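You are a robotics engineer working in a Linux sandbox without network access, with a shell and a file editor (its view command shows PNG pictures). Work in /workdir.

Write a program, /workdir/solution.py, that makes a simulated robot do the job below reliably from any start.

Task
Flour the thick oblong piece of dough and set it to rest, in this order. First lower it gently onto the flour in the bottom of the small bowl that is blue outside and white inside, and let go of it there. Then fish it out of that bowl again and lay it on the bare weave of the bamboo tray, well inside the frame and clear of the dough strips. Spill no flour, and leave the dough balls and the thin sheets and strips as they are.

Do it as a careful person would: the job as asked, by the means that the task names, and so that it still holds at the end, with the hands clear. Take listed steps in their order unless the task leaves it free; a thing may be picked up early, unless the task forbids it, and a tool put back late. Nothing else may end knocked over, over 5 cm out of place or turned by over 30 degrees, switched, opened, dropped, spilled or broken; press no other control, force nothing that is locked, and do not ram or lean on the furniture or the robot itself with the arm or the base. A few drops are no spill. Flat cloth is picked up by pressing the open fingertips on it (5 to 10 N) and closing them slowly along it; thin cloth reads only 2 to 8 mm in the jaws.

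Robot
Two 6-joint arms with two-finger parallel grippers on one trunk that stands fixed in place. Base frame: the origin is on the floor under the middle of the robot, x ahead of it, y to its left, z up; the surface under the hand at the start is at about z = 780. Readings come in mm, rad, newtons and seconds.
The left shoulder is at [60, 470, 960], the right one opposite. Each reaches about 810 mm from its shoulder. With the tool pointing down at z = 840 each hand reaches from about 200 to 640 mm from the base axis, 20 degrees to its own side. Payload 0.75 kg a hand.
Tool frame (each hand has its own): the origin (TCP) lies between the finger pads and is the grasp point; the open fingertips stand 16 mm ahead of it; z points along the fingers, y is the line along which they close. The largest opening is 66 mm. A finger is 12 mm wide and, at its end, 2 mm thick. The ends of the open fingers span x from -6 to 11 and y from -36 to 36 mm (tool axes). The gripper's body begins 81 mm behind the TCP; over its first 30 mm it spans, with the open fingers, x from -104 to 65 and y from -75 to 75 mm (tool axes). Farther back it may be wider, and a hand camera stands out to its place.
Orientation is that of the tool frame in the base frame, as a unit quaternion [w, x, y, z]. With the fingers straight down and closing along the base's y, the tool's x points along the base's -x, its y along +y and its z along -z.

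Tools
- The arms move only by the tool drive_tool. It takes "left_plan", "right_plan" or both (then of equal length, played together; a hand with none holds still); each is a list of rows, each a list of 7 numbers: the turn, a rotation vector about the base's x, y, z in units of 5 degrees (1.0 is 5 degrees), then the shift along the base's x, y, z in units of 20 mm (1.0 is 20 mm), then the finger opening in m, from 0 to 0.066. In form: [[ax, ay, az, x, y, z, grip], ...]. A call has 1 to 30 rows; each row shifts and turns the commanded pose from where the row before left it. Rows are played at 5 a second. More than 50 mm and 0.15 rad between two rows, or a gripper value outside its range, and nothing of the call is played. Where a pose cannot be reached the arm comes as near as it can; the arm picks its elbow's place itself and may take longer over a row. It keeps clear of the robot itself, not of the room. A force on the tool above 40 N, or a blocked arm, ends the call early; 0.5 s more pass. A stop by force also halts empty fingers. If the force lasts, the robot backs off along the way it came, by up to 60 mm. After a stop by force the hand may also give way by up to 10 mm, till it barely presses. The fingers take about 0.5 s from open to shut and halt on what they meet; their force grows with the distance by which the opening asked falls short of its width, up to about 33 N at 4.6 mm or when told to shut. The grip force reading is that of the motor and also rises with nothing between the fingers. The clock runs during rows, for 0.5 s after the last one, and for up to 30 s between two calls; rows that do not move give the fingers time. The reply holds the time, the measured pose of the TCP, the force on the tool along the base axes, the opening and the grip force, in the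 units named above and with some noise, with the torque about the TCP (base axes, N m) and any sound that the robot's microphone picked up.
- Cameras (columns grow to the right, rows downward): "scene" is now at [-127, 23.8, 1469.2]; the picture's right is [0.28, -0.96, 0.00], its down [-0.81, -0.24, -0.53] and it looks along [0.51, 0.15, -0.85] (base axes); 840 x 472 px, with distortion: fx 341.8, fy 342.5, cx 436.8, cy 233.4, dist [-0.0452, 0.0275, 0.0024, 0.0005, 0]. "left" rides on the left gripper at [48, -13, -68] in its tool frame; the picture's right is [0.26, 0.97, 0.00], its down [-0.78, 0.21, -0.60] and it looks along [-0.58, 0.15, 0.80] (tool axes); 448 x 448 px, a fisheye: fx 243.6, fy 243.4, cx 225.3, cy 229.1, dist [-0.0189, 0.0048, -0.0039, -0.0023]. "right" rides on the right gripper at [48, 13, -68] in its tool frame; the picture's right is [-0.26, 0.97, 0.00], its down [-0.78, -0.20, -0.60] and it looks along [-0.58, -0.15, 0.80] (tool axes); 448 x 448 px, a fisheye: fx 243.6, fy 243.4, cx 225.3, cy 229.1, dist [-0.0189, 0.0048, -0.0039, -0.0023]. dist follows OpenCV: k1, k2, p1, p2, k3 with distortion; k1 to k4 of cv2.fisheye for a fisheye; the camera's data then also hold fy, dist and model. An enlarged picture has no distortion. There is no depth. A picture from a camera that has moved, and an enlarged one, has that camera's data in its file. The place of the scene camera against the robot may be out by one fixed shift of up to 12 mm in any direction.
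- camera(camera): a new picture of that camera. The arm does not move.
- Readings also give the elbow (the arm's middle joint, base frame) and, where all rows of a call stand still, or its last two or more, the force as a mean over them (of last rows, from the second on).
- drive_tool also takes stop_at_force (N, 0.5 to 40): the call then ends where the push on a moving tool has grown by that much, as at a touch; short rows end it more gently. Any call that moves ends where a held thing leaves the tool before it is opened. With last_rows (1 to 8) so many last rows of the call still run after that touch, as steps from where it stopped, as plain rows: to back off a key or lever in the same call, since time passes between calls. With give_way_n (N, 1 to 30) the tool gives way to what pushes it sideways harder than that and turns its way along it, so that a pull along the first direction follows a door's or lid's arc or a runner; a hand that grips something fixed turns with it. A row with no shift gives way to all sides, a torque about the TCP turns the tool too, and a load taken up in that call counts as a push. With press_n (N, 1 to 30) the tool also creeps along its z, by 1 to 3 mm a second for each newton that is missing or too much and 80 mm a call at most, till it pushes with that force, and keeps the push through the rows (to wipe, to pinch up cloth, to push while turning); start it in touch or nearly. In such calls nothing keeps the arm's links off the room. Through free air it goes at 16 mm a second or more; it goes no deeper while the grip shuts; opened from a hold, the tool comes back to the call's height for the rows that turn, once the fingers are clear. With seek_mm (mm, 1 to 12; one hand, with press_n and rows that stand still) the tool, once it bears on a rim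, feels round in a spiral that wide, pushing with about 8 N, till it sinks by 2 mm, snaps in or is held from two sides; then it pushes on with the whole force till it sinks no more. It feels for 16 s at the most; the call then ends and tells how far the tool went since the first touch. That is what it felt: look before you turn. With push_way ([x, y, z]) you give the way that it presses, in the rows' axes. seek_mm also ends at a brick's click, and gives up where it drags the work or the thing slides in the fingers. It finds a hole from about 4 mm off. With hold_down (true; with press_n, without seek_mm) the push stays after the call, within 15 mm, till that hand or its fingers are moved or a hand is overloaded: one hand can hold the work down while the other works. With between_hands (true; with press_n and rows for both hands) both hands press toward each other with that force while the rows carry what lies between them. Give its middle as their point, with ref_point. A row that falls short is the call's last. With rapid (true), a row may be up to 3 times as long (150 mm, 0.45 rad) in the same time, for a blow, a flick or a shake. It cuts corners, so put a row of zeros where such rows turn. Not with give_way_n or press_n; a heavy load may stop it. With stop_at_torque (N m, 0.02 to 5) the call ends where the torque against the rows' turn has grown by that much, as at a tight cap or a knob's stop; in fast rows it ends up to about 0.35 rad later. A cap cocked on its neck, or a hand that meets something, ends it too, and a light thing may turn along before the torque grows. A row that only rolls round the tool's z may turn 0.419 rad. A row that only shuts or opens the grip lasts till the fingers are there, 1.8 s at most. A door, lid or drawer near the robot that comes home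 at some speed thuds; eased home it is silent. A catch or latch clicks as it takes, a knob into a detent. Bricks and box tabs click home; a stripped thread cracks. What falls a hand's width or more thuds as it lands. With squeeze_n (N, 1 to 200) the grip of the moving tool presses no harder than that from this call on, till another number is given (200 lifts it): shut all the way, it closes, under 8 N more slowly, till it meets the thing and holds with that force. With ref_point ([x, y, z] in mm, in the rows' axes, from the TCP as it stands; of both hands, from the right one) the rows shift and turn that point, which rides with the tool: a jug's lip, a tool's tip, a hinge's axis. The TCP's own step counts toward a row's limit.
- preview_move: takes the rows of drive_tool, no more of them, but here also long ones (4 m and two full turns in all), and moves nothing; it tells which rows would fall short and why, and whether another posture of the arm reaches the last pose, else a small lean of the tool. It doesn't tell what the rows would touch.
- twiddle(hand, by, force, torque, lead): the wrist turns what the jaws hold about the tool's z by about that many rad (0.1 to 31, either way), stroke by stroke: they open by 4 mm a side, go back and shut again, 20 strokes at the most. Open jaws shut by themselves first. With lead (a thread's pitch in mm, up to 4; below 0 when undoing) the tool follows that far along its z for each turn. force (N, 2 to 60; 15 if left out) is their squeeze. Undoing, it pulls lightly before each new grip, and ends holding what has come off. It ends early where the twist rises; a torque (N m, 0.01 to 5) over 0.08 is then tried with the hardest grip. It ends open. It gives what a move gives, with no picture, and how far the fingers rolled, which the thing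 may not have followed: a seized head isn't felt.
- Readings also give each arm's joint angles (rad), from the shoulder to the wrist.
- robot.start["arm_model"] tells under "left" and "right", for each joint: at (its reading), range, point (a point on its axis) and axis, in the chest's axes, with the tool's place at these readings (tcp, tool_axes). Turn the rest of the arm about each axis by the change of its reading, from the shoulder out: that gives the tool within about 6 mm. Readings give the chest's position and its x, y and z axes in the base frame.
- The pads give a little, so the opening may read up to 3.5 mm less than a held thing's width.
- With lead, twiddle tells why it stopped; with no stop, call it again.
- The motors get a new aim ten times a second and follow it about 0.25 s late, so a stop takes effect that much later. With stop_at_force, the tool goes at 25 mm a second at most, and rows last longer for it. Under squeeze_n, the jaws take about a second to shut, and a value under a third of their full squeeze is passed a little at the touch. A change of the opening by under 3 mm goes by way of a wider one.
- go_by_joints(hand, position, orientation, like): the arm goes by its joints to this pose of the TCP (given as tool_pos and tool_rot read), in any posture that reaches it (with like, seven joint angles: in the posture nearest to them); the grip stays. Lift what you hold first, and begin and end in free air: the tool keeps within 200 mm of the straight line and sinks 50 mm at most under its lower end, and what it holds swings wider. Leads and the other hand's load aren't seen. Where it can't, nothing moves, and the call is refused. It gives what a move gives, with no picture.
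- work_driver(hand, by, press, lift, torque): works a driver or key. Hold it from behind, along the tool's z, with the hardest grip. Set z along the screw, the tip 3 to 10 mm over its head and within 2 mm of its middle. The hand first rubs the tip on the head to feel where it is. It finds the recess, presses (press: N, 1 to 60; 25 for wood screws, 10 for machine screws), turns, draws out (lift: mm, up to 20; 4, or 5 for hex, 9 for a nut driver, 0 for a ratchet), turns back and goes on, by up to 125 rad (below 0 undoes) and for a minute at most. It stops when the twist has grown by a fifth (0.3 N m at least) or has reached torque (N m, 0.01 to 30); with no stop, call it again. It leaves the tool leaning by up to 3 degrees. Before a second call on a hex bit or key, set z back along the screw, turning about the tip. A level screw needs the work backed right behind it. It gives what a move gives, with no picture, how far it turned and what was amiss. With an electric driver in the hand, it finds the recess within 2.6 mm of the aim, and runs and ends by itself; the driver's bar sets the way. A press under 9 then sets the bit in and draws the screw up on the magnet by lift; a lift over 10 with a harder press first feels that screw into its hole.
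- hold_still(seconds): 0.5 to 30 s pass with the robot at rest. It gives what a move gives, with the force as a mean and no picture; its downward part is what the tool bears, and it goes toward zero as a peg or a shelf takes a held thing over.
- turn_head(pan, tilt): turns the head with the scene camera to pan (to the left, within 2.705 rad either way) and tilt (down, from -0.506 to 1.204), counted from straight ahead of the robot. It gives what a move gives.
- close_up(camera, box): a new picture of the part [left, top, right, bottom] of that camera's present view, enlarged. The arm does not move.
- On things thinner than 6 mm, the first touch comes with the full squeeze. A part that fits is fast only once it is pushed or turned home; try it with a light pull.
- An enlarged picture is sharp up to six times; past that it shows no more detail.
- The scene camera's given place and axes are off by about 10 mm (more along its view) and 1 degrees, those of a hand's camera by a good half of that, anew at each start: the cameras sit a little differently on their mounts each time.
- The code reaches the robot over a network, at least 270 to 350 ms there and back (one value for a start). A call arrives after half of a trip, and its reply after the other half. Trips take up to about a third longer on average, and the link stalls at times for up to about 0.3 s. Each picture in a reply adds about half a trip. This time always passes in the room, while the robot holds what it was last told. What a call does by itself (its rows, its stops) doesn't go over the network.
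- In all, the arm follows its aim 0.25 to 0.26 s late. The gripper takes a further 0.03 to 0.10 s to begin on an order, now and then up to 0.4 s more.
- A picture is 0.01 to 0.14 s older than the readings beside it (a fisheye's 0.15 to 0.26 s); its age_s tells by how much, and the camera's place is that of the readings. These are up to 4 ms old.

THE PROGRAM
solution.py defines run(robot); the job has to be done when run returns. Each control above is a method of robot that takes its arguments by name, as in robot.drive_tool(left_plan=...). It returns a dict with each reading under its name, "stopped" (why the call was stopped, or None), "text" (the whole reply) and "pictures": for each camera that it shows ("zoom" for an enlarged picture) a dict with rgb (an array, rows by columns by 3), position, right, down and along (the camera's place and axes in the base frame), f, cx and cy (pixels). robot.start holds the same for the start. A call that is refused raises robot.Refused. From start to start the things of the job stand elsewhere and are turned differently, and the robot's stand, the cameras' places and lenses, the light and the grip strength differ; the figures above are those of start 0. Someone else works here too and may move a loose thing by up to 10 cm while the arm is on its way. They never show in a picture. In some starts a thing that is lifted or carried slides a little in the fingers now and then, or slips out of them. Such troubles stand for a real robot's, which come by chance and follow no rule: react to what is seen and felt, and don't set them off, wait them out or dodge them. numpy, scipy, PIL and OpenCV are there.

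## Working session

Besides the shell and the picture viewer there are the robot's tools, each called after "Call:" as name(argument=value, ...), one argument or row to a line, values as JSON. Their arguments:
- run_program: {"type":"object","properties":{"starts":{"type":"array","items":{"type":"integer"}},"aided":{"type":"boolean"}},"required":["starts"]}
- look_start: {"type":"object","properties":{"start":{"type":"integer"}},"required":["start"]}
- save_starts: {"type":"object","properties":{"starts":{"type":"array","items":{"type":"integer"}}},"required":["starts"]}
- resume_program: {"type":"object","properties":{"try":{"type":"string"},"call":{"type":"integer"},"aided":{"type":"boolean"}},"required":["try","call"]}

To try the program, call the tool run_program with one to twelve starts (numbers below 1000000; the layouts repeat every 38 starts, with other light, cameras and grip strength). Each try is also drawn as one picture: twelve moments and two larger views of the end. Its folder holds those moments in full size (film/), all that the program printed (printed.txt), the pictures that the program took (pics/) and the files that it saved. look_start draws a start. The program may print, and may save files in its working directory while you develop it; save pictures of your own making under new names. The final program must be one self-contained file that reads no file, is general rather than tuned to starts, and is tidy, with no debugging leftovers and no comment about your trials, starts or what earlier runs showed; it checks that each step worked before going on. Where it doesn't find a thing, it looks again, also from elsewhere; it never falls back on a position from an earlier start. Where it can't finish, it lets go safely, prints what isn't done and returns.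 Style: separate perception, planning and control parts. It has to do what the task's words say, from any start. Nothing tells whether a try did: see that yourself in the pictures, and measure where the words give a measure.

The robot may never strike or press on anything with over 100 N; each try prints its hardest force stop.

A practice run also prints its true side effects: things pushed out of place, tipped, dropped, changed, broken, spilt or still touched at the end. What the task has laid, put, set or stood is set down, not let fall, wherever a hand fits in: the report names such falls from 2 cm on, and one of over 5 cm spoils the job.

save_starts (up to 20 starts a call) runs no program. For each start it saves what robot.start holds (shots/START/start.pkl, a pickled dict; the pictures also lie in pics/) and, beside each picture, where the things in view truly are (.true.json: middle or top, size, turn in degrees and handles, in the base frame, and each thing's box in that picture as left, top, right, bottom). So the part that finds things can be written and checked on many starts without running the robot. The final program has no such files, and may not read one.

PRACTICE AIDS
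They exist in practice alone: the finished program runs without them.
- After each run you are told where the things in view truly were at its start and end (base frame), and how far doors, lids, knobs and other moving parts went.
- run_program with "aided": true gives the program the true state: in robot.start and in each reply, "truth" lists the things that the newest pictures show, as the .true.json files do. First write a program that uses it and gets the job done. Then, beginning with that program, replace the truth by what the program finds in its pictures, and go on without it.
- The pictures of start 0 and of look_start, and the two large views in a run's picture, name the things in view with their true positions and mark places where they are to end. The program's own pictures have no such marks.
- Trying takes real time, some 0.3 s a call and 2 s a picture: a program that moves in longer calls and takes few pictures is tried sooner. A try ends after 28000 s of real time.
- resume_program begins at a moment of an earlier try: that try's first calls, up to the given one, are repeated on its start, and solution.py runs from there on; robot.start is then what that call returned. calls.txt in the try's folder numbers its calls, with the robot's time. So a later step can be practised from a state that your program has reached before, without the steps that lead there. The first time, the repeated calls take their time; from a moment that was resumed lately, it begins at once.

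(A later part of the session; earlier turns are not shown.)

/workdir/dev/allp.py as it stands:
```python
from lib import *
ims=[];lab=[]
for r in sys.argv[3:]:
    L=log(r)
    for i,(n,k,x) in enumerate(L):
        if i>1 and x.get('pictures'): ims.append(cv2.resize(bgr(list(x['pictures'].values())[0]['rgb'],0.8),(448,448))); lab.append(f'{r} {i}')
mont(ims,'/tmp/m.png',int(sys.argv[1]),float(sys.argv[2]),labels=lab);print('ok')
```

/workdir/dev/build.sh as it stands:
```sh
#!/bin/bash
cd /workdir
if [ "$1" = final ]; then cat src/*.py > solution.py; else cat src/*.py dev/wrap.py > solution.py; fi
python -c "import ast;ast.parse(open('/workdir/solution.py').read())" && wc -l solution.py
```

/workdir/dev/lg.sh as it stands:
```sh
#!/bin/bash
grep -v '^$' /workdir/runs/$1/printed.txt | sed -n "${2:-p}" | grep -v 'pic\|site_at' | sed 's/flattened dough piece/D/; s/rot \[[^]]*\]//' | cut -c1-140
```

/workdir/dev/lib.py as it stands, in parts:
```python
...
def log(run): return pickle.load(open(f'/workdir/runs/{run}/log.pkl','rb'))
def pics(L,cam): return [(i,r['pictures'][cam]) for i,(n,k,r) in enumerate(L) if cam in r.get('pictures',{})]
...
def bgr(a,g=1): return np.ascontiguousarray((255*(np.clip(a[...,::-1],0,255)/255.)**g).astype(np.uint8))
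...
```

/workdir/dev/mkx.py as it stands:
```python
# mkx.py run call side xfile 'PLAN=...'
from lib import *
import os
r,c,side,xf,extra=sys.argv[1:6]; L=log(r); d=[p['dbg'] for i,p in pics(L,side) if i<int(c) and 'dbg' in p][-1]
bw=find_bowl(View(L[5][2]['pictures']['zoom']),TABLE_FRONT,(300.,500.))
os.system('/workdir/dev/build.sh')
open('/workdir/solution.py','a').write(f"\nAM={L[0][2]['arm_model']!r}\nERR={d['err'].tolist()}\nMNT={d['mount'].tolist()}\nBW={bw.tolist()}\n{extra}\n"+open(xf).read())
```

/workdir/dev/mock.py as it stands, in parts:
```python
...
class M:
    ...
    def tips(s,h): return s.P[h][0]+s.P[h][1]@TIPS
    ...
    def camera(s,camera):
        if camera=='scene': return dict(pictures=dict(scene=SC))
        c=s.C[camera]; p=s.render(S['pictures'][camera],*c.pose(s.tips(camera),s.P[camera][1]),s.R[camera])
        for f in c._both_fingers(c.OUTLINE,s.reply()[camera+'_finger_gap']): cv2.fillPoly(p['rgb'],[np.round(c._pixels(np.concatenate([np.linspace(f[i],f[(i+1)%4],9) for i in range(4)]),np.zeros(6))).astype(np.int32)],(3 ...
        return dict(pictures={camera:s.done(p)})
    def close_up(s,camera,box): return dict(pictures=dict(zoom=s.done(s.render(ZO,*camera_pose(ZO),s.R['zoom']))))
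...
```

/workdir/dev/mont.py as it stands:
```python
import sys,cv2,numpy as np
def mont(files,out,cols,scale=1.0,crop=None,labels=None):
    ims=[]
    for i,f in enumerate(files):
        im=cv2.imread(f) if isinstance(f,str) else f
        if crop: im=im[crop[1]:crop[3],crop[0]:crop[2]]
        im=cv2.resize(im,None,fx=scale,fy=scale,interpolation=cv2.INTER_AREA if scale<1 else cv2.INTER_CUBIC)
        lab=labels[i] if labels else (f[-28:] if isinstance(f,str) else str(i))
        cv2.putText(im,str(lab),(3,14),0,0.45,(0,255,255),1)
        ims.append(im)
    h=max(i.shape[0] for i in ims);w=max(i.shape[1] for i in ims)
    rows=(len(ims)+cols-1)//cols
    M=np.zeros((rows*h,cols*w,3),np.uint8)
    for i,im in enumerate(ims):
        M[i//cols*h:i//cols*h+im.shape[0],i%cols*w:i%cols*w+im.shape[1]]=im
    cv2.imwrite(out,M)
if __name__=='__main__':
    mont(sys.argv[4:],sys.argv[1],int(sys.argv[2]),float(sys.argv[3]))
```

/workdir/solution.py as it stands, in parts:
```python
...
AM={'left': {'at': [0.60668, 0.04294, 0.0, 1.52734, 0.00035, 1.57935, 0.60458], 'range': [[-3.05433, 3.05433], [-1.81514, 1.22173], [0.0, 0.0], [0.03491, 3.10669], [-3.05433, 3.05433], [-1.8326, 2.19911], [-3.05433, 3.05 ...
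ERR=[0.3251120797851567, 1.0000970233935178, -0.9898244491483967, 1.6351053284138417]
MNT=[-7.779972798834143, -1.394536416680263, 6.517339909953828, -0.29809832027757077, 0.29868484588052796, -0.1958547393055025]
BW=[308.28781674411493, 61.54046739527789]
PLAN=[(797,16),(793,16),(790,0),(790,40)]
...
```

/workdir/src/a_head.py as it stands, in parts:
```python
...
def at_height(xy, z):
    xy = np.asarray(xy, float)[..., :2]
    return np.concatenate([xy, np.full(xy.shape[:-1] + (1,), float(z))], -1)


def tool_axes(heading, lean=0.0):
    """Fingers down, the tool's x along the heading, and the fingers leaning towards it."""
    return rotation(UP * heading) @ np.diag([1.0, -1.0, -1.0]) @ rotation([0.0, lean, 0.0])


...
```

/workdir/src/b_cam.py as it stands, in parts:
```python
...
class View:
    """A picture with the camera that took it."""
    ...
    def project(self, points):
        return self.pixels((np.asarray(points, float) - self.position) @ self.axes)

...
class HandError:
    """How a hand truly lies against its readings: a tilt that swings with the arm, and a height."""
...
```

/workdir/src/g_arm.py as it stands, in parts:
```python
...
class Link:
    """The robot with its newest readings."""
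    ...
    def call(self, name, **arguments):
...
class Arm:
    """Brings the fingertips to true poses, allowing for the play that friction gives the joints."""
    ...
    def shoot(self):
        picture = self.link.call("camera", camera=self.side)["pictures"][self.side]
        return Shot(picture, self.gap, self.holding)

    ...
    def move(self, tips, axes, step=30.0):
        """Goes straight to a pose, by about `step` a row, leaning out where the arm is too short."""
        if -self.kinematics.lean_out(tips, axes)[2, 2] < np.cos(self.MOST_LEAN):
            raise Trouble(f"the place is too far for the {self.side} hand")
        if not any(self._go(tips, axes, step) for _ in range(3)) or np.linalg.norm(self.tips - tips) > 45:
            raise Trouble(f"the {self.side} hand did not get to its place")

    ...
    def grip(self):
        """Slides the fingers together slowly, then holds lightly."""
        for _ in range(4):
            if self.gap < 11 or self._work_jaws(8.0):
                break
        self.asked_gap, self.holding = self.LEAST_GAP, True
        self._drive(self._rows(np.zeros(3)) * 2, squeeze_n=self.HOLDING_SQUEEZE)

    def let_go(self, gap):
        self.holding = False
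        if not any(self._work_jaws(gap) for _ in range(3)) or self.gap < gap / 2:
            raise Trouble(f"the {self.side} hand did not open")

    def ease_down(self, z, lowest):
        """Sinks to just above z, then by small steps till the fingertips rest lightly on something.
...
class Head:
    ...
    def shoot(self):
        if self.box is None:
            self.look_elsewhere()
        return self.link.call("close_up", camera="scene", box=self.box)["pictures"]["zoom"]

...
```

View /tmp/m.png

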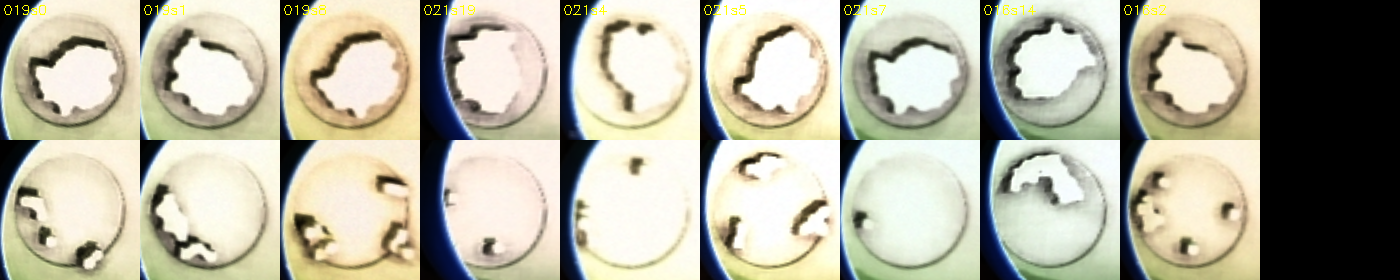

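```bash
cd /workdir; dev/lg.sh 021_start7 | grep  '^\[\|Looking\|Done' | cut -c1-120 | sed -n '22,90p'; sed -n '50,56p' runs/021_start7/calls.txt; tail -3 runs/021_start7/calls.txt
```

```text
[41] t67 r [ 425.8 -153.7  872.8] err [ 2.2  2.2 -1.2]  hd -92 lean 0 F [-1. -1. -9.] gap 3.6 3.8
[42] t69 r [ 383.3 -142.9  875.4] err [ 0.  -0.8  1.4]  hd -134 lean 2 F [14. 14. -2.] gap 3.6 3.5
[43] t72 r [308.   57.5 868.8] err [-0.3 -4.1 -5.2]  hd -85 lean 3 F [-12. -26.  -1.] gap 3.6 3.8
[45] t74 r [307.9  58.  869.7] err [-0.   0.5 -4.3]  hd -85 lean 3 F [-10. -23.  -4.] gap 3.6 4.1
[46] t75 r [300.4  67.3 874.3] err [ 0.2 -0.6  0.3]  hd -85 lean 3 F [-13. -30.  -4.] gap 3.6 4.1
[48] t76 r [297.9  67.5 869.4] err [-2.1 -0.9 -0.6]  hd -85 lean 3 F [2. 4. 5.] gap 3.6 3.9
[50] t78 r [298.2  67.5 855.7] err [-2.  -0.7 -2.3]  hd -85 lean 3 F [3. 6. 5.] gap 3.6 4.2
[52] t81 r [299.4  63.4 820.9] err [-0.9 -4.9 -7.1]  hd -85 lean 0 F [ -6. -14.   2.] gap 3.6 3.5
[53] t83 r [299.5  67.  806.6] err [-0.7 -1.3  0.6]  hd -85 lean 1 F [-3. -5.  4.] gap 3.6 3.8
[54] t84 sink [12.6] [299.6  67.6 794.7] F [2. 8. 4.] gap 3.6 3.3
[55] t85 sink [2.] [299.5  67.5 792.6] F [1. 3. 5.] gap 3.6 3.6
[56] t87 sink [2.] [299.5  67.3 790.6] F [-3. -7.  6.] gap 3.7 3.8
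[57] t90 let_go [40.] [299.3  67.3 790.5] F [-0. -0. -1.] gap 40.4 0.0
[58] t93 r [297.6  63.4 862.9] err [ -1.7  -3.9 -11.1]  hd -85 lean 2 F [ 5. 13. -6.] gap 40.4 0.1
[59] t94 r [298.1  64.9 906.7] err [ 0.5  1.5 -1.3]  hd -85 lean 4 F [ 2.  6. -6.] gap 40.4 0.0
[60] t99 r [ 302.2 -561.  1059.9] err [ 2.4 -1.  20. ]  hd -180 lean 2 F [-10.   2.  -9.] gap 40.4 0.0
[62] t104 l [298.1 126.8 929.1] err [-2.1  0.  -3.9]  hd 121 lean 1 F [-8. 12. -4.] gap 43.9 0.0
[64] t106 l [251.9  77.3 891.5] err [ 2.7  2.9 -1.5]  hd 119 lean 0 F [-6. 13.  0.] gap 21.8 0.0
[66] t109 l [265.4  95.6 872. ] err [-2.7  1.8 -4. ]  hd 119 lean 0 F [ 1. -2.  6.] gap 66.2 0.2
[68] t111 l [284.6  64.8 873.4] err [ 0.1 -1.1  1.4]  hd 119 lean 0 F [-8. 13. -0.] gap 36.1 0.0
[70] t116 l [287.1  62.4 894.2] err [ 2.6 -2.4  0.2]  hd 116 lean 5 F [ 1. -1. -8.] gap 36.1 0.1
[71] t118 l [298.1  68.3 902.5] err [-2.  -0.1 -1.5]  hd 94 lean 1 F [ 5. -9. -6.] gap 66.0 0.1
[73] t121 l [291.2  44.6 875.7] err [1.  0.2 1.7]  hd 90 lean 0 F [-7. 14.  2.] gap 66.0 0.1
[75] t123 l [286.   47.6 838.9] err [-3.2  1.8 -1.1]  hd 90 lean 0 F [ 0. -2.  6.] gap 40.1 0.1
[76] t125 l [289.   46.7 805.1] err [-0.2  0.9  0.1]  hd 90 lean 0 F [ 0. -3.  6.] gap 40.1 0.1
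[77] t127 sink [10.1] [289.3  46.9 794.5] F [ 2. -2.  5.] gap 40.1 0.1
[78] t128 sink [2.] [289.3  47.1 792.5] F [ 1. -3.  6.] gap 40.1 0.1
[81] t134 grip [] [286.1  47.  790.2] F [ 2. -6.  0.] gap 3.3 4.6
[82] t137 l [283.3  45.8 827.9] err [-2.8 -1.2 -4.1]  hd 90 lean 1 F [ -1.  -1. -10.] gap 3.4 3.7
[83] t138 l [283.8  45.1 873.8] err [ 0.5 -0.7 -0.2]  hd 90 lean 1 F [ -1.  -1. -10.] gap 3.4 4.1
[84] t142 l [343.9 378.9 885.1] err [-1.2 -4.5 11.1]  hd 163 lean 2 F [13. -6. -3.] gap 3.2 4.2
[85] t146 l [652.6 530.9 860. ] err [  2.7  -2.2 -14. ]  hd -175 lean 3 F [-28.  -6.  -3.] gap 3.2 3.9
[87] t148 l [646.7 533.1 810.4] err [-3.3 -0.  -2.6]  hd -175 lean 1 F [-1. -4.  4.] gap 3.2 4.2
[88] t150 sink [14.4] [646.2 533.4 796.7] F [ 4. -1.  5.] gap 3.2 3.8
[89] t151 sink [2.] [645.1 533.3 792.8] F [-12.  -4.   4.] gap 3.2 3.8
[90] t152 sink [2.] [645.6 533.6 792.3] F [-8. -4.  5.] gap 3.2 3.9
[91] t153 sink [2.] [645.9 533.6 791.1] F [-10.  -4.   6.] gap 3.2 3.9
[92] t157 let_go [66.] [646.3 545.4 790.8] F [-5.  2.  7.] gap 65.9 0.1
[93] t160 l [645.2 541.9 867.3] err [-1.1 -3.5 -6.7]  hd -175 lean 2 F [  3.   0. -10.] gap 66.0 0.1
[94] t162 l [649.3 540.  912.2] err [ 4.1 -1.9  4.2]  hd -176 lean 6 F [32.  5.  2.] gap 66.0 0.1
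[95] t165 l [ 301.   558.  1059.1] err [ 1.2 -2.  19.2]  hd 180 lean 2 F [10.  4.  4.] gap 66.0 0.0
Done: the floured dough rests on the tray's bare weave.
50 78.2 s drive_tool
51 78.6 s camera
52 80.7 s drive_tool
53 82.6 s drive_tool
54 84.3 s drive_tool
55 85.4 s drive_tool
56 86.6 s drive_tool
94 162.0 s drive_tool
95 164.9 s drive_tool
96 165.4 s close_up
```

```bash
cd /workdir/dev; cat > x10.py <<'E'

def _run(robot):
    link=Link(robot)
    pk={c:link.call('camera',camera=c)['pictures'][c] for c in('right','left','scene')}
    link.readings=dict(robot.start,pictures=pk,arm_model=AM)
    Arm.MOST_LEAN=3.
    a=Arm(link,'left'); a.error=HandError(a.shoulder,ERR); a.camera.error=np.array(MNT); a.asked_gap=2.5; a.holding=True
    b=Arm(link,'right')
    P,R=a.pose; u,v=View(pk['scene']).project(np.array([*BW,795.]))
    def zoom(s=40): link.call('close_up',camera='scene',box=[int(u-s*1.77),int(v-s),int(u+s*1.77),int(v+s)])
    a.move(at_height(P,1000),R,20.)
    a.move(np.array([380,60,1000.]),tool_axes(np.pi/2,-np.radians(80)),20.)
    b.move(np.array([380,-150,1000.]),tool_axes(-np.pi/2,-np.radians(80)),30.)
    b.move(np.array([380,10,980.]),tool_axes(-np.pi/2,-np.radians(80)),20.)
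    b.shoot()
    link.call('close_up',camera='right',box=[110,60,340,290])
    b.move(np.array([380,-150,1000.]),tool_axes(-np.pi/2),30.)
    a.move(np.array([380,350,1000.]),tool_axes(np.pi),20.)
    b.asked_gap=20
    b.move(np.array([*BW,900.]),tool_axes(-np.pi/2),30.)
    b.move(np.array([*BW,822.]),tool_axes(-np.pi/2),10.)
    b.move(np.array([*(BW+(0,-190)),822.]),tool_axes(-np.pi/2),6.)
    b.shoot()
    zoom()
    zoom(110)
E
python mkx.py 021_start7 83 left x10.py ''
```

```text
1275 solution.py
```

Call:
resume_program(
  try="021_start7",
  call=83,
  aided=true,
)

```text
start 7: the program ran to its end; ended at 170 s after 13 calls; force stops 0; side effects: dough piece is still touched; something was spilt; picture: runs/023_start7/film.png
truly, at the start (base frame, mm): flattened dough piece middle [427.0, -165.0, 784.0]; cereal bowl middle [304.0, 57.0, 814.0], turned -105.0 degrees; bamboo tray middle [730.0, 473.0, 796.0], turned -90.0 degrees; floury dough bowl middle [608.0, 108.0, 827.0], turned -90.0 degrees; dough lump middle [616.0, 124.0, 827.0]; purple spatula middle [522.0, -246.0, 784.0], turned -151.0 degrees
truly, at the end (base frame, mm): flattened dough piece middle [387.0, 355.0, 1025.0]; cereal bowl middle [304.0, 57.0, 814.0], turned -104.0 degrees; bamboo tray middle [730.0, 473.0, 796.0], turned -90.0 degrees; floury dough bowl middle [608.0, 108.0, 827.0], turned -90.0 degrees; dough lump middle [616.0, 124.0, 827.0]; purple spatula middle [522.0, -246.0, 784.0], turned -151.0 degrees
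truly, parts that move: pasta machine crank turns from 0 (shut) to 360 (open) degrees: -0 at the start, -0 to -0 on the way, -0 at the end; right wide noodle roller turns from 0 (shut) to 360 (open) degrees: 0 at the start, 0 to 0 on the way, 0 at the end; left wide noodle roller turns from 0 (shut) to 360 (open) degrees: 0 at the start, 0 to 0 on the way, 0 at the end; right fine noodle roller turns from 0 (shut) to 360 (open) degrees: 0 at the start, 0 to 0 on the way, 0 at the end; plain roller turns from 0 (shut) to 360 (open) degrees: -0 at the start, -0 to -0 on the way, -0 at the end; thickness dial turns from 0 (shut) to 270 (open) degrees: 45 at the start, 45 to 45 on the way, 45 at the end; left fine noodle roller turns from 0 (shut) to 360 (open) degrees: 0 at the start, 0 to 0 on the way, 0 at the end
```

```bash
cd /workdir/dev; ./lg.sh 023_start7 | tail -30; python allp.py 3 1 023_start7
```

```text
      TRUE D [294.0, 54.0, 883.0] 907.0
      TRUE cereal bowl [304.0, 57.0, 814.0] 
      TRUE bamboo tray [730.0, 473.0, 796.0] 
      TRUE D [300.0, 47.0, 1025.0] 1049.0
[4] t142 l [ 289.    38.1 1016.2] err [ 5.4 -7.3 16.2]  hd 90 lean 1 F [-2.  0. -7.] gap 3.4 4.0
      TRUE D [363.0, 63.0, 989.0] 1040.0
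[5] t146 l [378.6  62.2 995.3] err [-1.4  2.2 -4.7]  hd 91 lean 79 F [-1. -2.  6.] gap 3.4 3.5
[6] t151 r [ 379.8 -150.1  991.2] err [-0.2 -0.1 -8.8]  hd -90 lean 78 F [-12.  -4.   2.] gap 66.2 0.1
      TRUE D [363.0, 64.0, 987.0] 1039.0
[7] t154 r [379.4   9.  975.2] err [-0.6 -1.  -4.8]  hd -90 lean 79 F [-10. -10.   3.] gap 66.2 0.1
[10] t159 r [ 381.9 -147.1 1003.4] err [1.9 2.9 3.4]  hd -89 lean 2 F [-13. -13.  -7.] gap 66.2 0.0
      TRUE D [386.0, 355.0, 1024.0] 1047.0
[11] t164 l [ 385.5  346.8 1014. ] err [ 5.5 -3.2 14. ]  hd 177 lean 1 F [-1. -1. -7.] gap 3.5 3.7
[12] t167 r [306.   57.3 894.2] err [-2.3 -4.2 -5.8]  hd -90 lean 6 F [ -4. -10.   2.] gap 20.3 0.1
      TRUE D [387.0, 356.0, 1025.0] 1049.0
[13] t170 r [306.6  58.4 818.2] err [-1.7 -3.1 -3.8]  hd -90 lean 1 F [-10. -20.   0.] gap 20.3 0.0
Traceback (most recent call last):
  File "solution.py", line 1272, in run
    try: _run(robot)
         ~~~~^^^^^^^
  File "solution.py", line 1303, in _run
    b.move(np.array([*(BW+(0,-190)),822.]),tool_axes(-np.pi/2),6.)
                       ~~^~~~~~~~~
TypeError: can only concatenate list (not "tuple") to list
ok
```

View /tmp/m.png

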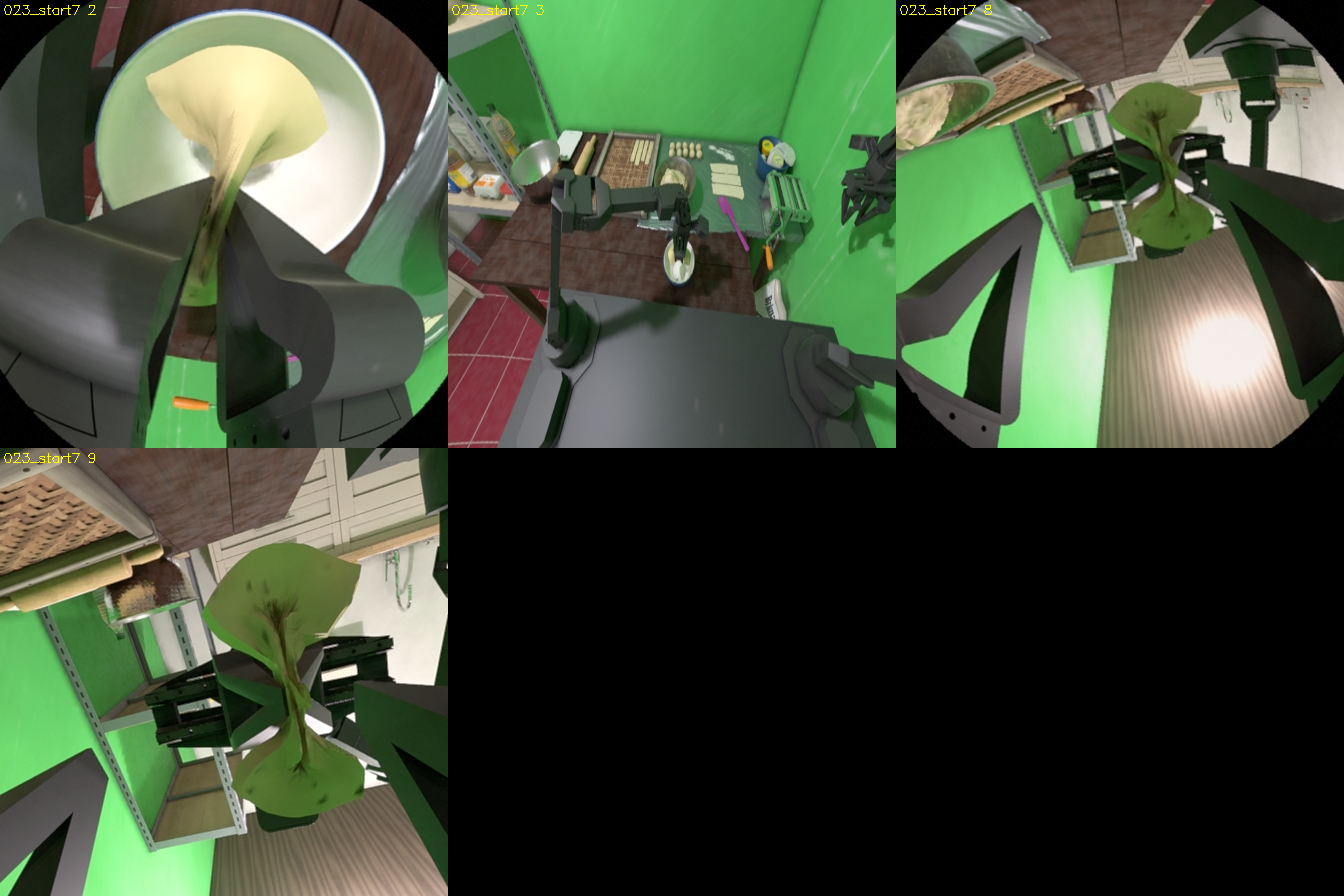

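```bash
cd /workdir/dev; cat > x10.py <<'E'

def _run(robot):
    link=Link(robot)
    pk={c:link.call('camera',camera=c)['pictures'][c] for c in('right','left','scene')}
    link.readings=dict(robot.start,pictures=pk,arm_model=AM)
    B=np.array(BW)
    a=Arm(link,'left'); a.error=HandError(a.shoulder,ERR); a.camera.error=np.array(MNT); a.asked_gap=2.5; a.holding=True
    b=Arm(link,'right')
    P,R=a.pose; u,v=View(pk['scene']).project(np.array([*BW,795.]))
    def zoom(s=40): link.call('close_up',camera='scene',box=[int(u-s*1.77),int(v-s),int(u+s*1.77),int(v+s)])
    a.move(at_height(P,1000),R,20.)
    a.move(np.array([380,350,1000.]),tool_axes(np.pi),20.)
    zoom()
    b.asked_gap=20
    b.move(at_height(B,900.),tool_axes(-np.pi/2),30.)
    b.move(at_height(B,822.),tool_axes(-np.pi/2),10.)
    b.move(at_height(B+(0,-190),822.),tool_axes(-np.pi/2),6.)
    zoom()
    zoom(110)
E
python mkx.py 021_start7 83 left x10.py ''
```

```text
1275 solution.py
```

Call:
resume_program(
  try="021_start7",
  call=83,
  aided=true,
)

```text
start 7: the program ran to its end; ended at 164 s after 12 calls; force stops 0; side effects: cereal bowl was pushed out of place; cereal bowl is still touched; dough piece is still touched; something was spilt; picture: runs/024_start7/film.png
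truly, at the start (base frame, mm): flattened dough piece middle [427.0, -165.0, 784.0]; cereal bowl middle [304.0, 57.0, 814.0], turned -105.0 degrees; bamboo tray middle [730.0, 473.0, 796.0], turned -90.0 degrees; floury dough bowl middle [608.0, 108.0, 827.0], turned -90.0 degrees; dough lump middle [616.0, 124.0, 827.0]; purple spatula middle [522.0, -246.0, 784.0], turned -151.0 degrees
truly, at the end (base frame, mm): flattened dough piece middle [381.0, 360.0, 1014.0]; cereal bowl middle [309.0, -77.0, 814.0], turned -103.0 degrees; bamboo tray middle [730.0, 473.0, 796.0], turned -90.0 degrees; purple spatula middle [522.0, -246.0, 784.0], turned -151.0 degrees; pasta machine crank middle [503.0, -445.0, 871.0], turned to -0.0 degrees (shut 0.0, open 360.0); dough lump middle [616.0, 124.0, 827.0]; floury dough bowl middle [608.0, 108.0, 827.0], turned -90.0 degrees; dough sheet middle [676.0, -235.0, 782.0]; dough sheet middle [740.0, -235.0, 782.0]
truly, parts that move: pasta machine crank turns from 0 (shut) to 360 (open) degrees: -0 at the start, -0 to -0 on the way, -0 at the end; right wide noodle roller turns from 0 (shut) to 360 (open) degrees: 0 at the start, 0 to 0 on the way, 0 at the end; left fine noodle roller turns from 0 (shut) to 360 (open) degrees: 0 at the start, 0 to 0 on the way, 0 at the end; left wide noodle roller turns from 0 (shut) to 360 (open) degrees: 0 at the start, 0 to 0 on the way, 0 at the end; right fine noodle roller turns from 0 (shut) to 360 (open) degrees: 0 at the start, 0 to 0 on the way, 0 at the end; plain roller turns from 0 (shut) to 360 (open) degrees: -0 at the start, -0 to -0 on the way, -0 at the end; thickness dial turns from 0 (shut) to 270 (open) degrees: 45 at the start, 45 to 45 on the way, 45 at the end
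```

```bash
cd /workdir/dev; python - <<'E'
from lib import *
L=log('024_start7')
Z=pics(L,'zoom')
mont([bgr(p['rgb']) for i,p in Z],'/tmp/m.png',2,.8,labels=[str(i) for i,p in Z])
E
```

```text
(no output)
```

View /tmp/m.png

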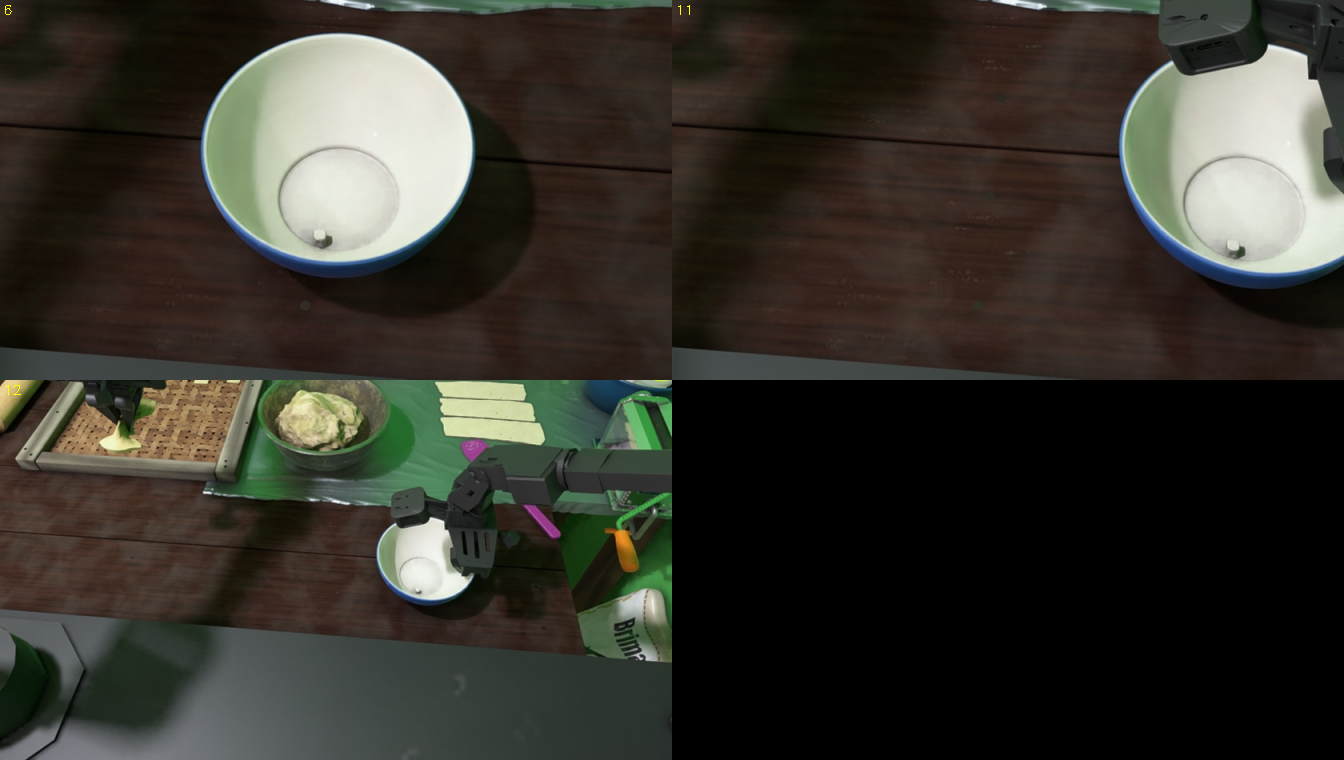

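```bash
cd /workdir/dev; cat > x9.py <<'E'

def _run(robot):
    link=Link(robot)
    pk={c:link.call('camera',camera=c)['pictures'][c] for c in(SIDE,'scene')}
    link.readings=dict(robot.start,pictures=pk,arm_model=AM)
    a=Arm(link,SIDE); a.error=HandError(a.shoulder,ERR); a.camera.error=np.array(MNT); a.asked_gap=2.5; a.holding=True
    P,R=a.pose; u,v=View(pk['scene']).project(np.array([*BW,795.]))
    def zoom(): link.call('close_up',camera='scene',box=[int(u-32),int(v-32),int(u+32),int(v+32)])
    def show():
        a.move(at_height(P,830),R,7.); a.move(at_height(P,880),R,12.); a.move(at_height(P+(0,-130 if SIDE=='right' else 130,0),885),R); zoom()
    def down():
        a.move(at_height(P,880),R); a.move(at_height(P,835),R,8.); a.move(at_height(P,814),R,5.)
    for n,(z,g,zg) in enumerate(PLAN):
        if n: down()
        if a.tips[2]>z+1.5: a.ease_down(z+1,z)
        a.let_go(g); show(); a.let_go(GAP); down(); a.ease_down(zg,zg); a.grip()
        show()
E
python mkx.py 021_start7 53 right x9.py 'SIDE="right";GAP=30;PLAN=[(806,16,806)]'
```

```text
1275 solution.py
```

Call:
resume_program(
  try="021_start7",
  call=53,
  aided=true,
)

```text
start 7: the program ran to its end; ended at 115 s after 21 calls; force stops 0; side effects: dough piece is still touched; picture: runs/025_start7/film.png
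truly, at the start (base frame, mm): flattened dough piece middle [427.0, -165.0, 784.0]; cereal bowl middle [304.0, 57.0, 814.0], turned -105.0 degrees; bamboo tray middle [730.0, 473.0, 796.0], turned -90.0 degrees; floury dough bowl middle [608.0, 108.0, 827.0], turned -90.0 degrees; dough lump middle [616.0, 124.0, 827.0]; purple spatula middle [522.0, -246.0, 784.0], turned -151.0 degrees
truly, at the end (base frame, mm): flattened dough piece middle [307.0, -64.0, 896.0]; cereal bowl middle [304.0, 57.0, 814.0], turned -104.0 degrees; bamboo tray middle [730.0, 473.0, 796.0], turned -90.0 degrees; purple spatula middle [522.0, -246.0, 784.0], turned -151.0 degrees; floury dough bowl middle [608.0, 108.0, 827.0], turned -90.0 degrees; dough lump middle [616.0, 124.0, 827.0]; dough sheet middle [676.0, -235.0, 782.0]; pasta machine crank middle [503.0, -445.0, 871.0], turned to -0.0 degrees (shut 0.0, open 360.0)
truly, parts that move: pasta machine crank turns from 0 (shut) to 360 (open) degrees: -0 at the start, -0 to -0 on the way, -0 at the end
```

```bash
cd /workdir/dev; ./lg.sh 025_start7; cat > zf.py <<'E'
from lib import *
ims=[];lab=[]
for r in sys.argv[1:]:
    L=log(r)
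    for i,p in pics(L,'zoom'):
        a=p['rgb']; ims.append(cv2.resize(bgr(a[110:390,250:600]/a.max()*255,1.4),None,fx=1.3,fy=1.3,interpolation=cv2.INTER_CUBIC)); lab.append(r+' '+str(i))
mont(ims,'/tmp/m.png',3,1,labels=lab)
E
python zf.py 025_start7
```

```text
      TRUE D [305.0, 57.0, 809.0] 835.0
      TRUE cereal bowl [304.0, 57.0, 814.0] 
      TRUE bamboo tray [730.0, 473.0, 796.0] 
      TRUE D [303.0, 57.0, 807.0] 832.0
[3] t86 let_go [16] [298.6  66.1 802.8] F [ -6. -13.  -2.] gap 16.3 0.0
[4] t87 r [298.8  66.4 819.5] err [ -0.8  -0.7 -10.5]  hd -85 lean 0 F [ 4. 12. -6.] gap 16.3 0.1
[5] t89 r [299.   65.2 873.9] err [-0.5 -2.  -6.1]  hd -85 lean 3 F [ 6. 16. -5.] gap 16.3 0.1
[6] t91 r [299.8 -58.9 896.8] err [ 0.3  4.  11.8]  hd -85 lean 3 F [10. 18. -1.] gap 16.3 0.0
[8] t94 let_go [30] [299.4 -60.6 896.3] F [ 7. 12. -3.] gap 30.3 0.0
[9] t95 r [300.3  68.  876.1] err [ 0.8  0.9 -3.9]  hd -85 lean 3 F [-12. -28.  -4.] gap 30.3 0.2
[10] t98 r [299.5  68.3 835.1] err [-0.1  1.2  0.1]  hd -85 lean 2 F [ 0. -0.  3.] gap 30.3 0.1
[11] t99 r [296.8  62.5 808.2] err [-2.8 -4.7 -5.8]  hd -85 lean 0 F [-13. -27.   0.] gap 30.3 0.1
[12] t100 sink [-0.8] [296.9  62.6 808.1] F [ -7. -16.   1.] gap 30.3 0.1
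[13] t102 sink [2.] [297.   62.6 808. ] F [ -6. -10.   4.] gap 30.3 0.0
[14] t103 sink [2.] [297.   62.2 805.9] F [ -8. -16.   2.] gap 30.3 0.0
   STOP stopped in row 2 (right hand): the held thing left the tool; the commanded pose is now the
      TRUE D [302.0, 57.0, 805.0] 830.0
[17] t108 grip [] [297.2  62.  803.9] F [-3. -8.  0.] gap 4.0 1.9
      TRUE D [306.0, 62.0, 827.0] 854.0
[18] t110 r [300.9  67.4 828.7] err [ 1.4  0.3 -1.3]  hd -85 lean 1 F [11. 24. -4.] gap 4.0 2.1
      TRUE D [303.0, 59.0, 868.0] 896.0
[19] t112 r [297.9  64.4 870.4] err [-1.7 -2.7 -9.6]  hd -85 lean 3 F [ 0. -1. -9.] gap 4.0 2.6
      TRUE D [307.0, -63.0, 897.0] 924.0
[20] t114 r [303.  -57.5 899.3] err [ 3.4  5.3 14.3]  hd -85 lean 3 F [10. 17. -0.] gap 4.0 1.8
```

View /tmp/m.png

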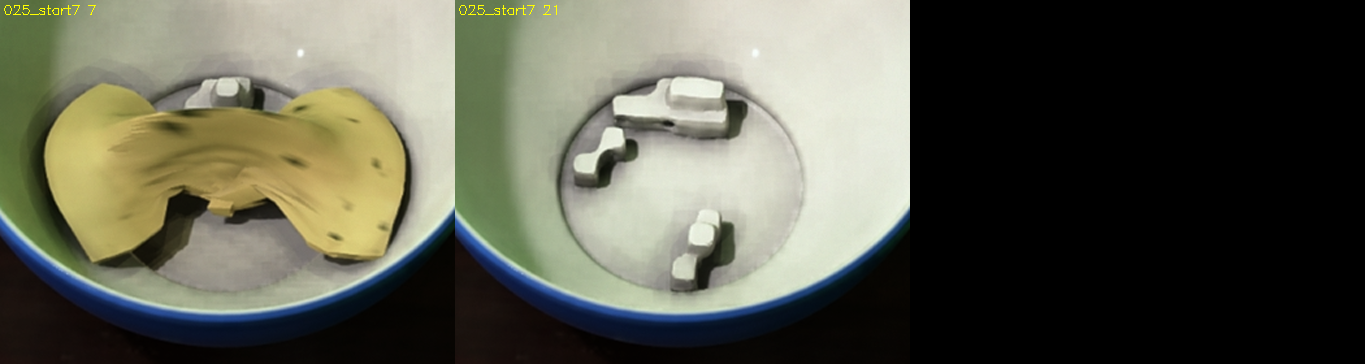

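```bash
cd /workdir; cat > dev/probe.py <<'E'
import numpy as np, pickle
def run(robot):
    L=[('start',{},robot.start)]
    for c in ('left','right','scene'): L.append(('camera',{},robot.camera(camera=c)))
    p=L[-1][2]['pictures']['scene']
    b=[t for t in L[-1][2]['truth'] if t['name']=='cereal bowl'][0]['centre']
    d=np.array([b[0],b[1],795.])-p['position']; z=d@p['along']; u=p['cx']+p['f']*(d@p['right'])/z; v=p['cy']+p['f']*(d@p['down'])/z
    L.append(('z',{},robot.close_up(camera='scene',box=[int(u-32),int(v-32),int(u+32),int(v+32)])))
    pickle.dump(L,open('log.pkl','wb'))
E
cp dev/probe.py solution.py
```

```text
(no output)
```

Call:
resume_program(
  try="021_start3",
  call=121,
  aided=true,
)

```text
start 3: the program ran to its end; ended at 202 s after 4 calls; force stops 0; side effects: something was spilt; picture: runs/026_start3/film.png
truly, at the start (base frame, mm): flattened dough piece middle [427.0, -215.0, 784.0]; cereal bowl middle [303.0, 143.0, 814.0], turned -30.0 degrees; bamboo tray middle [680.0, 440.0, 796.0], turned -95.0 degrees; floury dough bowl middle [608.0, 58.0, 827.0], turned -90.0 degrees; dough lump middle [616.0, 74.0, 827.0]; purple spatula middle [522.0, -296.0, 784.0], turned -151.0 degrees
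truly, at the end (base frame, mm): flattened dough piece middle [315.0, 146.0, 802.0]; cereal bowl middle [303.0, 143.0, 814.0], turned -30.0 degrees; bamboo tray middle [680.0, 440.0, 796.0], turned -95.0 degrees; pasta machine crank middle [503.0, -495.0, 871.0], turned to -0.0 degrees (shut 0.0, open 360.0); floury dough bowl middle [608.0, 58.0, 827.0], turned -90.0 degrees; left wide noodle roller middle [563.0, -599.0, 887.0], turned to 0.0 degrees (shut 0.0, open 360.0); dough lump middle [616.0, 74.0, 827.0]; right wide noodle roller middle [562.0, -616.0, 887.0], turned to 0.0 degrees (shut 0.0, open 360.0); plain roller middle [566.0, -548.0, 880.0], turned to -0.0 degrees (shut 0.0, open 360.0); left fine noodle roller middle [561.0, -635.0, 887.0], turned to 0.0 degrees (shut 0.0, open 360.0); right fine noodle roller middle [560.0, -652.0, 887.0], turned to 0.0 degrees (shut 0.0, open 360.0); thickness dial middle [668.0, -536.0, 880.0], turned to 45.0 degrees (shut 0.0, open 270.0)
truly, parts that move: pasta machine crank turns from 0 (shut) to 360 (open) degrees: -0 at the start, -0 to -0 on the way, -0 at the end; right wide noodle roller turns from 0 (shut) to 360 (open) degrees: 0 at the start, 0 to 0 on the way, 0 at the end; plain roller turns from 0 (shut) to 360 (open) degrees: -0 at the start, -0 to -0 on the way, -0 at the end; right fine noodle roller turns from 0 (shut) to 360 (open) degrees: 0 at the start, 0 to 0 on the way, 0 at the end; thickness dial turns from 0 (shut) to 270 (open) degrees: 45 at the start, 45 to 45 on the way, 45 at the end; left wide noodle roller turns from 0 (shut) to 360 (open) degrees: 0 at the start, 0 to 0 on the way, 0 at the end; left fine noodle roller turns from 0 (shut) to 360 (open) degrees: 0 at the start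, 0 to 0 on the way, 0 at the end
```

Call:
resume_program(
  try="021_start7",
  call=59,
  aided=true,
)

```text
start 7: the program ran to its end; ended at 97 s after 4 calls; force stops 0; side effects: none; picture: runs/027_start7/film.png
truly, at the start (base frame, mm): flattened dough piece middle [427.0, -165.0, 784.0]; cereal bowl middle [304.0, 57.0, 814.0], turned -105.0 degrees; bamboo tray middle [730.0, 473.0, 796.0], turned -90.0 degrees; floury dough bowl middle [608.0, 108.0, 827.0], turned -90.0 degrees; dough lump middle [616.0, 124.0, 827.0]; purple spatula middle [522.0, -246.0, 784.0], turned -151.0 degrees
truly, at the end (base frame, mm): flattened dough piece middle [301.0, 56.0, 801.0]; cereal bowl middle [304.0, 57.0, 814.0], turned -104.0 degrees; bamboo tray middle [730.0, 473.0, 796.0], turned -90.0 degrees; floury dough bowl middle [608.0, 108.0, 827.0], turned -90.0 degrees; dough lump middle [616.0, 124.0, 827.0]; purple spatula middle [522.0, -246.0, 784.0], turned -151.0 degrees
```

```bash
cd /workdir/dev; python - <<'E'
from lib import *
ims=[];lab=[]
for r,h in (('026_start3','left'),('027_start7','right')):
    L=log(r)
    a=pics(L,'zoom')[0][1]['rgb']; ims.append(bgr(a[:448,150:700])); lab.append(r)
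    a=pics(L,h)[-1][1]['rgb']; ims.append(cv2.resize(bgr(a,2),(550,448))); lab.append(r)
mont(ims,'/tmp/m.png',2,1,labels=lab)
E
```

```text
(no output)
```

View /tmp/m.png

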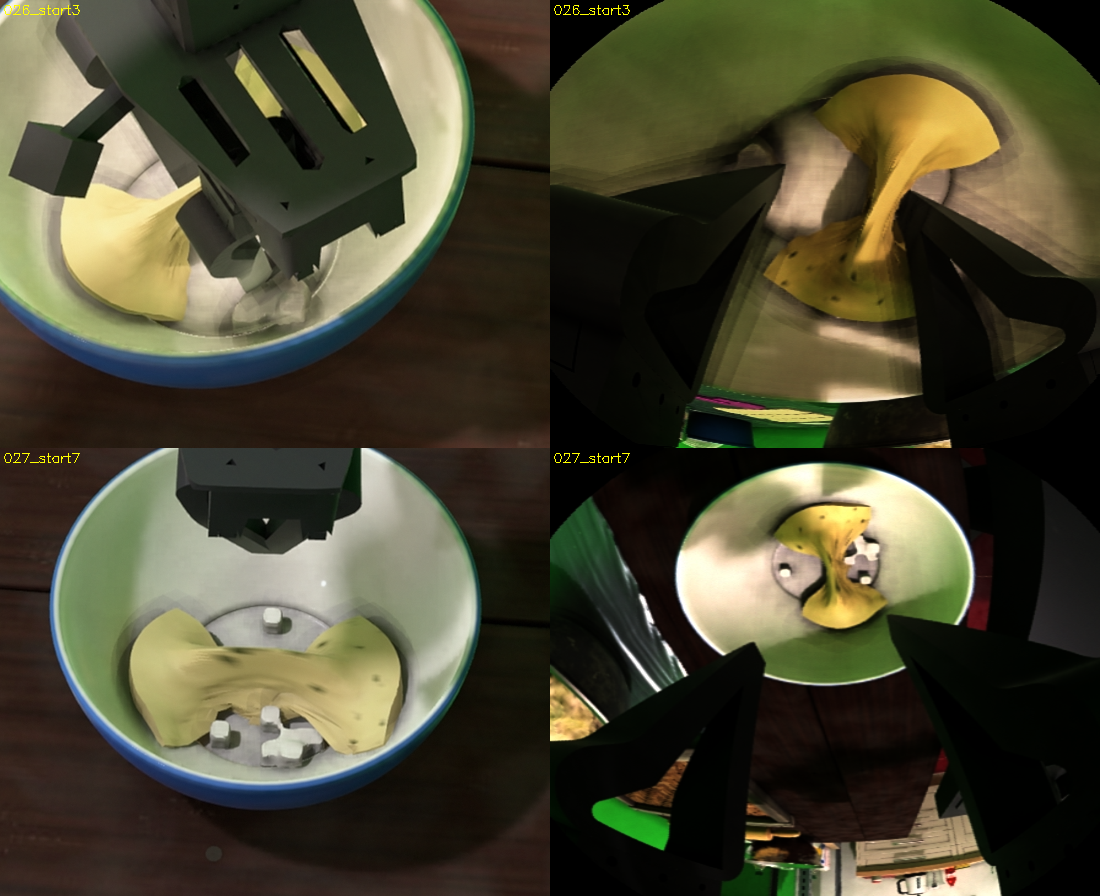

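```bash
cd /workdir; dev/lg.sh 021_start3 | grep '^\[1[01]' | cut -c1-125; python - <<'E'
s=open('/workdir/dev/probe.py').read()
s=s.replace("    pickle.dump","    for c,box in (('left',[120,20,330,230]),('left',[180,80,270,170])): L.append(('z',{},robot.close_up(camera=c,box=box)))\n    L.append(('camera',{},robot.camera(camera='left')))\n    pickle.dump")
open('/workdir/solution.py','w').write(s)
E
```

```text
[10] t20 r [288.3  86.3 876.8] err [-2.8  1.5  0.8]  hd -113 lean 8 F [-13. -33.  -5.] gap 65.9 0.1
[101] t170 grip [] [299.  -55.2 780.7] F [-3.  7.  7.] gap 8.7 2.6
[104] t175 l [298.1 -53.3 814.1] err [-0.9  1.9 -7.9]  hd 86 lean 1 F [ 14. -31.  -2.] gap 3.0 3.3
[105] t177 l [299.3 -55.9 876.6] err [ 1.2 -2.6  2.6]  hd 86 lean 1 F [ 3. -5. -6.] gap 2.8 3.3
[106] t179 l [297.1 -38.4 874.3] err [1.  0.1 0.3]  hd 115 lean 1 F [ 11. -25.  -1.] gap 2.8 3.8
[107] t182 l [307.5 157.4 886.2] err [ 1.2 -0.8 12.2]  hd 130 lean 1 F [ 10. -13.  -2.] gap 2.8 3.8
[109] t184 l [303.8 142.  870.6] err [-1.2  1.4 -3.4]  hd 130 lean 0 F [-8. 12.  0.] gap 2.8 3.9
[111] t185 l [305.5 138.1 869. ] err [ 0.9 -2.4 -1. ]  hd 130 lean 0 F [-9. 12.  0.] gap 2.8 3.9
[113] t187 l [305.1 140.7 857.1] err [ 0.5  0.  -0.9]  hd 130 lean 0 F [ 3. -2.  5.] gap 2.8 3.7
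[115] t190 l [304.5 139.7 827.7] err [-0.5 -0.5 -0.3]  hd 130 lean 0 F [ 3. -2.  5.] gap 2.8 3.8
[116] t191 l [303.6 141.  806.8] err [-1.4  0.9  0.8]  hd 130 lean 0 F [ 2. -3.  5.] gap 2.8 4.1
[117] t193 sink [12.8] [304.3 140.2 793.9] F [ 2. -3.  7.] gap 2.8 4.0
[118] t194 sink [2.] [304.2 140.2 792.8] F [ 2. -3.  8.] gap 2.8 3.7
[119] t195 sink [2.] [304.7 139.7 791.6] F [ 2. -2. 10.] gap 3.3 4.0
```

Call:
resume_program(
  try="021_start3",
  call=113,
  aided=true,
)

```text
start 3: the program ran to its end; ended at 192 s after 7 calls; force stops 0; side effects: dough piece is still touched; picture: runs/028_start3/film.png
truly, at the start (base frame, mm): flattened dough piece middle [427.0, -215.0, 784.0]; cereal bowl middle [303.0, 143.0, 814.0], turned -30.0 degrees; bamboo tray middle [680.0, 440.0, 796.0], turned -95.0 degrees; floury dough bowl middle [608.0, 58.0, 827.0], turned -90.0 degrees; dough lump middle [616.0, 74.0, 827.0]; purple spatula middle [522.0, -296.0, 784.0], turned -151.0 degrees
truly, at the end (base frame, mm): flattened dough piece middle [307.0, 141.0, 859.0]; cereal bowl middle [303.0, 143.0, 814.0], turned -30.0 degrees; bamboo tray middle [680.0, 440.0, 796.0], turned -95.0 degrees; pasta machine crank middle [503.0, -495.0, 871.0], turned to -0.0 degrees (shut 0.0, open 360.0); left wide noodle roller middle [563.0, -599.0, 887.0], turned to 0.0 degrees (shut 0.0, open 360.0); floury dough bowl middle [608.0, 58.0, 827.0], turned -90.0 degrees; right wide noodle roller middle [562.0, -616.0, 887.0], turned to 0.0 degrees (shut 0.0, open 360.0); dough lump middle [616.0, 74.0, 827.0]; plain roller middle [566.0, -548.0, 880.0], turned to -0.0 degrees (shut 0.0, open 360.0); left fine noodle roller middle [561.0, -635.0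, 887.0], turned to 0.0 degrees (shut 0.0, open 360.0); right fine noodle roller middle [560.0, -652.0, 887.0], turned to 0.0 degrees (shut 0.0, open 360.0); thickness dial middle [668.0, -536.0, 880.0], turned to 45.0 degrees (shut 0.0, open 270.0)
truly, parts that move: pasta machine crank turns from 0 (shut) to 360 (open) degrees: -0 at the start, -0 to -0 on the way, -0 at the end; right wide noodle roller turns from 0 (shut) to 360 (open) degrees: 0 at the start, 0 to 0 on the way, 0 at the end; plain roller turns from 0 (shut) to 360 (open) degrees: -0 at the start, -0 to -0 on the way, -0 at the end; right fine noodle roller turns from 0 (shut) to 360 (open) degrees: 0 at the start, 0 to 0 on the way, 0 at the end; thickness dial turns from 0 (shut) to 270 (open) degrees: 45 at the start, 45 to 45 on the way, 45 at the end; left wide noodle roller turns from 0 (shut) to 360 (open) degrees: 0 at the start, 0 to 0 on the way, 0 at the end; left fine noodle roller turns from 0 (shut) to 360 (open) degrees: 0 at the start, 0 to 0 on the way, 0 at the end
```

```bash
cd /workdir/dev; python - <<'E'
from lib import *
ims=[];lab=[]
L=log('028_start3')
for i,(n,k,r) in enumerate(L):
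    for c,p in r.get('pictures',{}).items():
        if c in('left','zoom'): ims.append(cv2.resize(bgr(p['rgb']),(400,400))); lab.append(f'{i} {c}')
L=log('021_start3')
for i,p in pics(L,'left'):
    if i in (114,) or 124<i<130: ims.append(cv2.resize(bgr(p['rgb']),(400,400))); lab.append(f'021 {i}')
mont(ims,'/tmp/m.png',4,.85,labels=lab)
E
```

```text
(no output)
```

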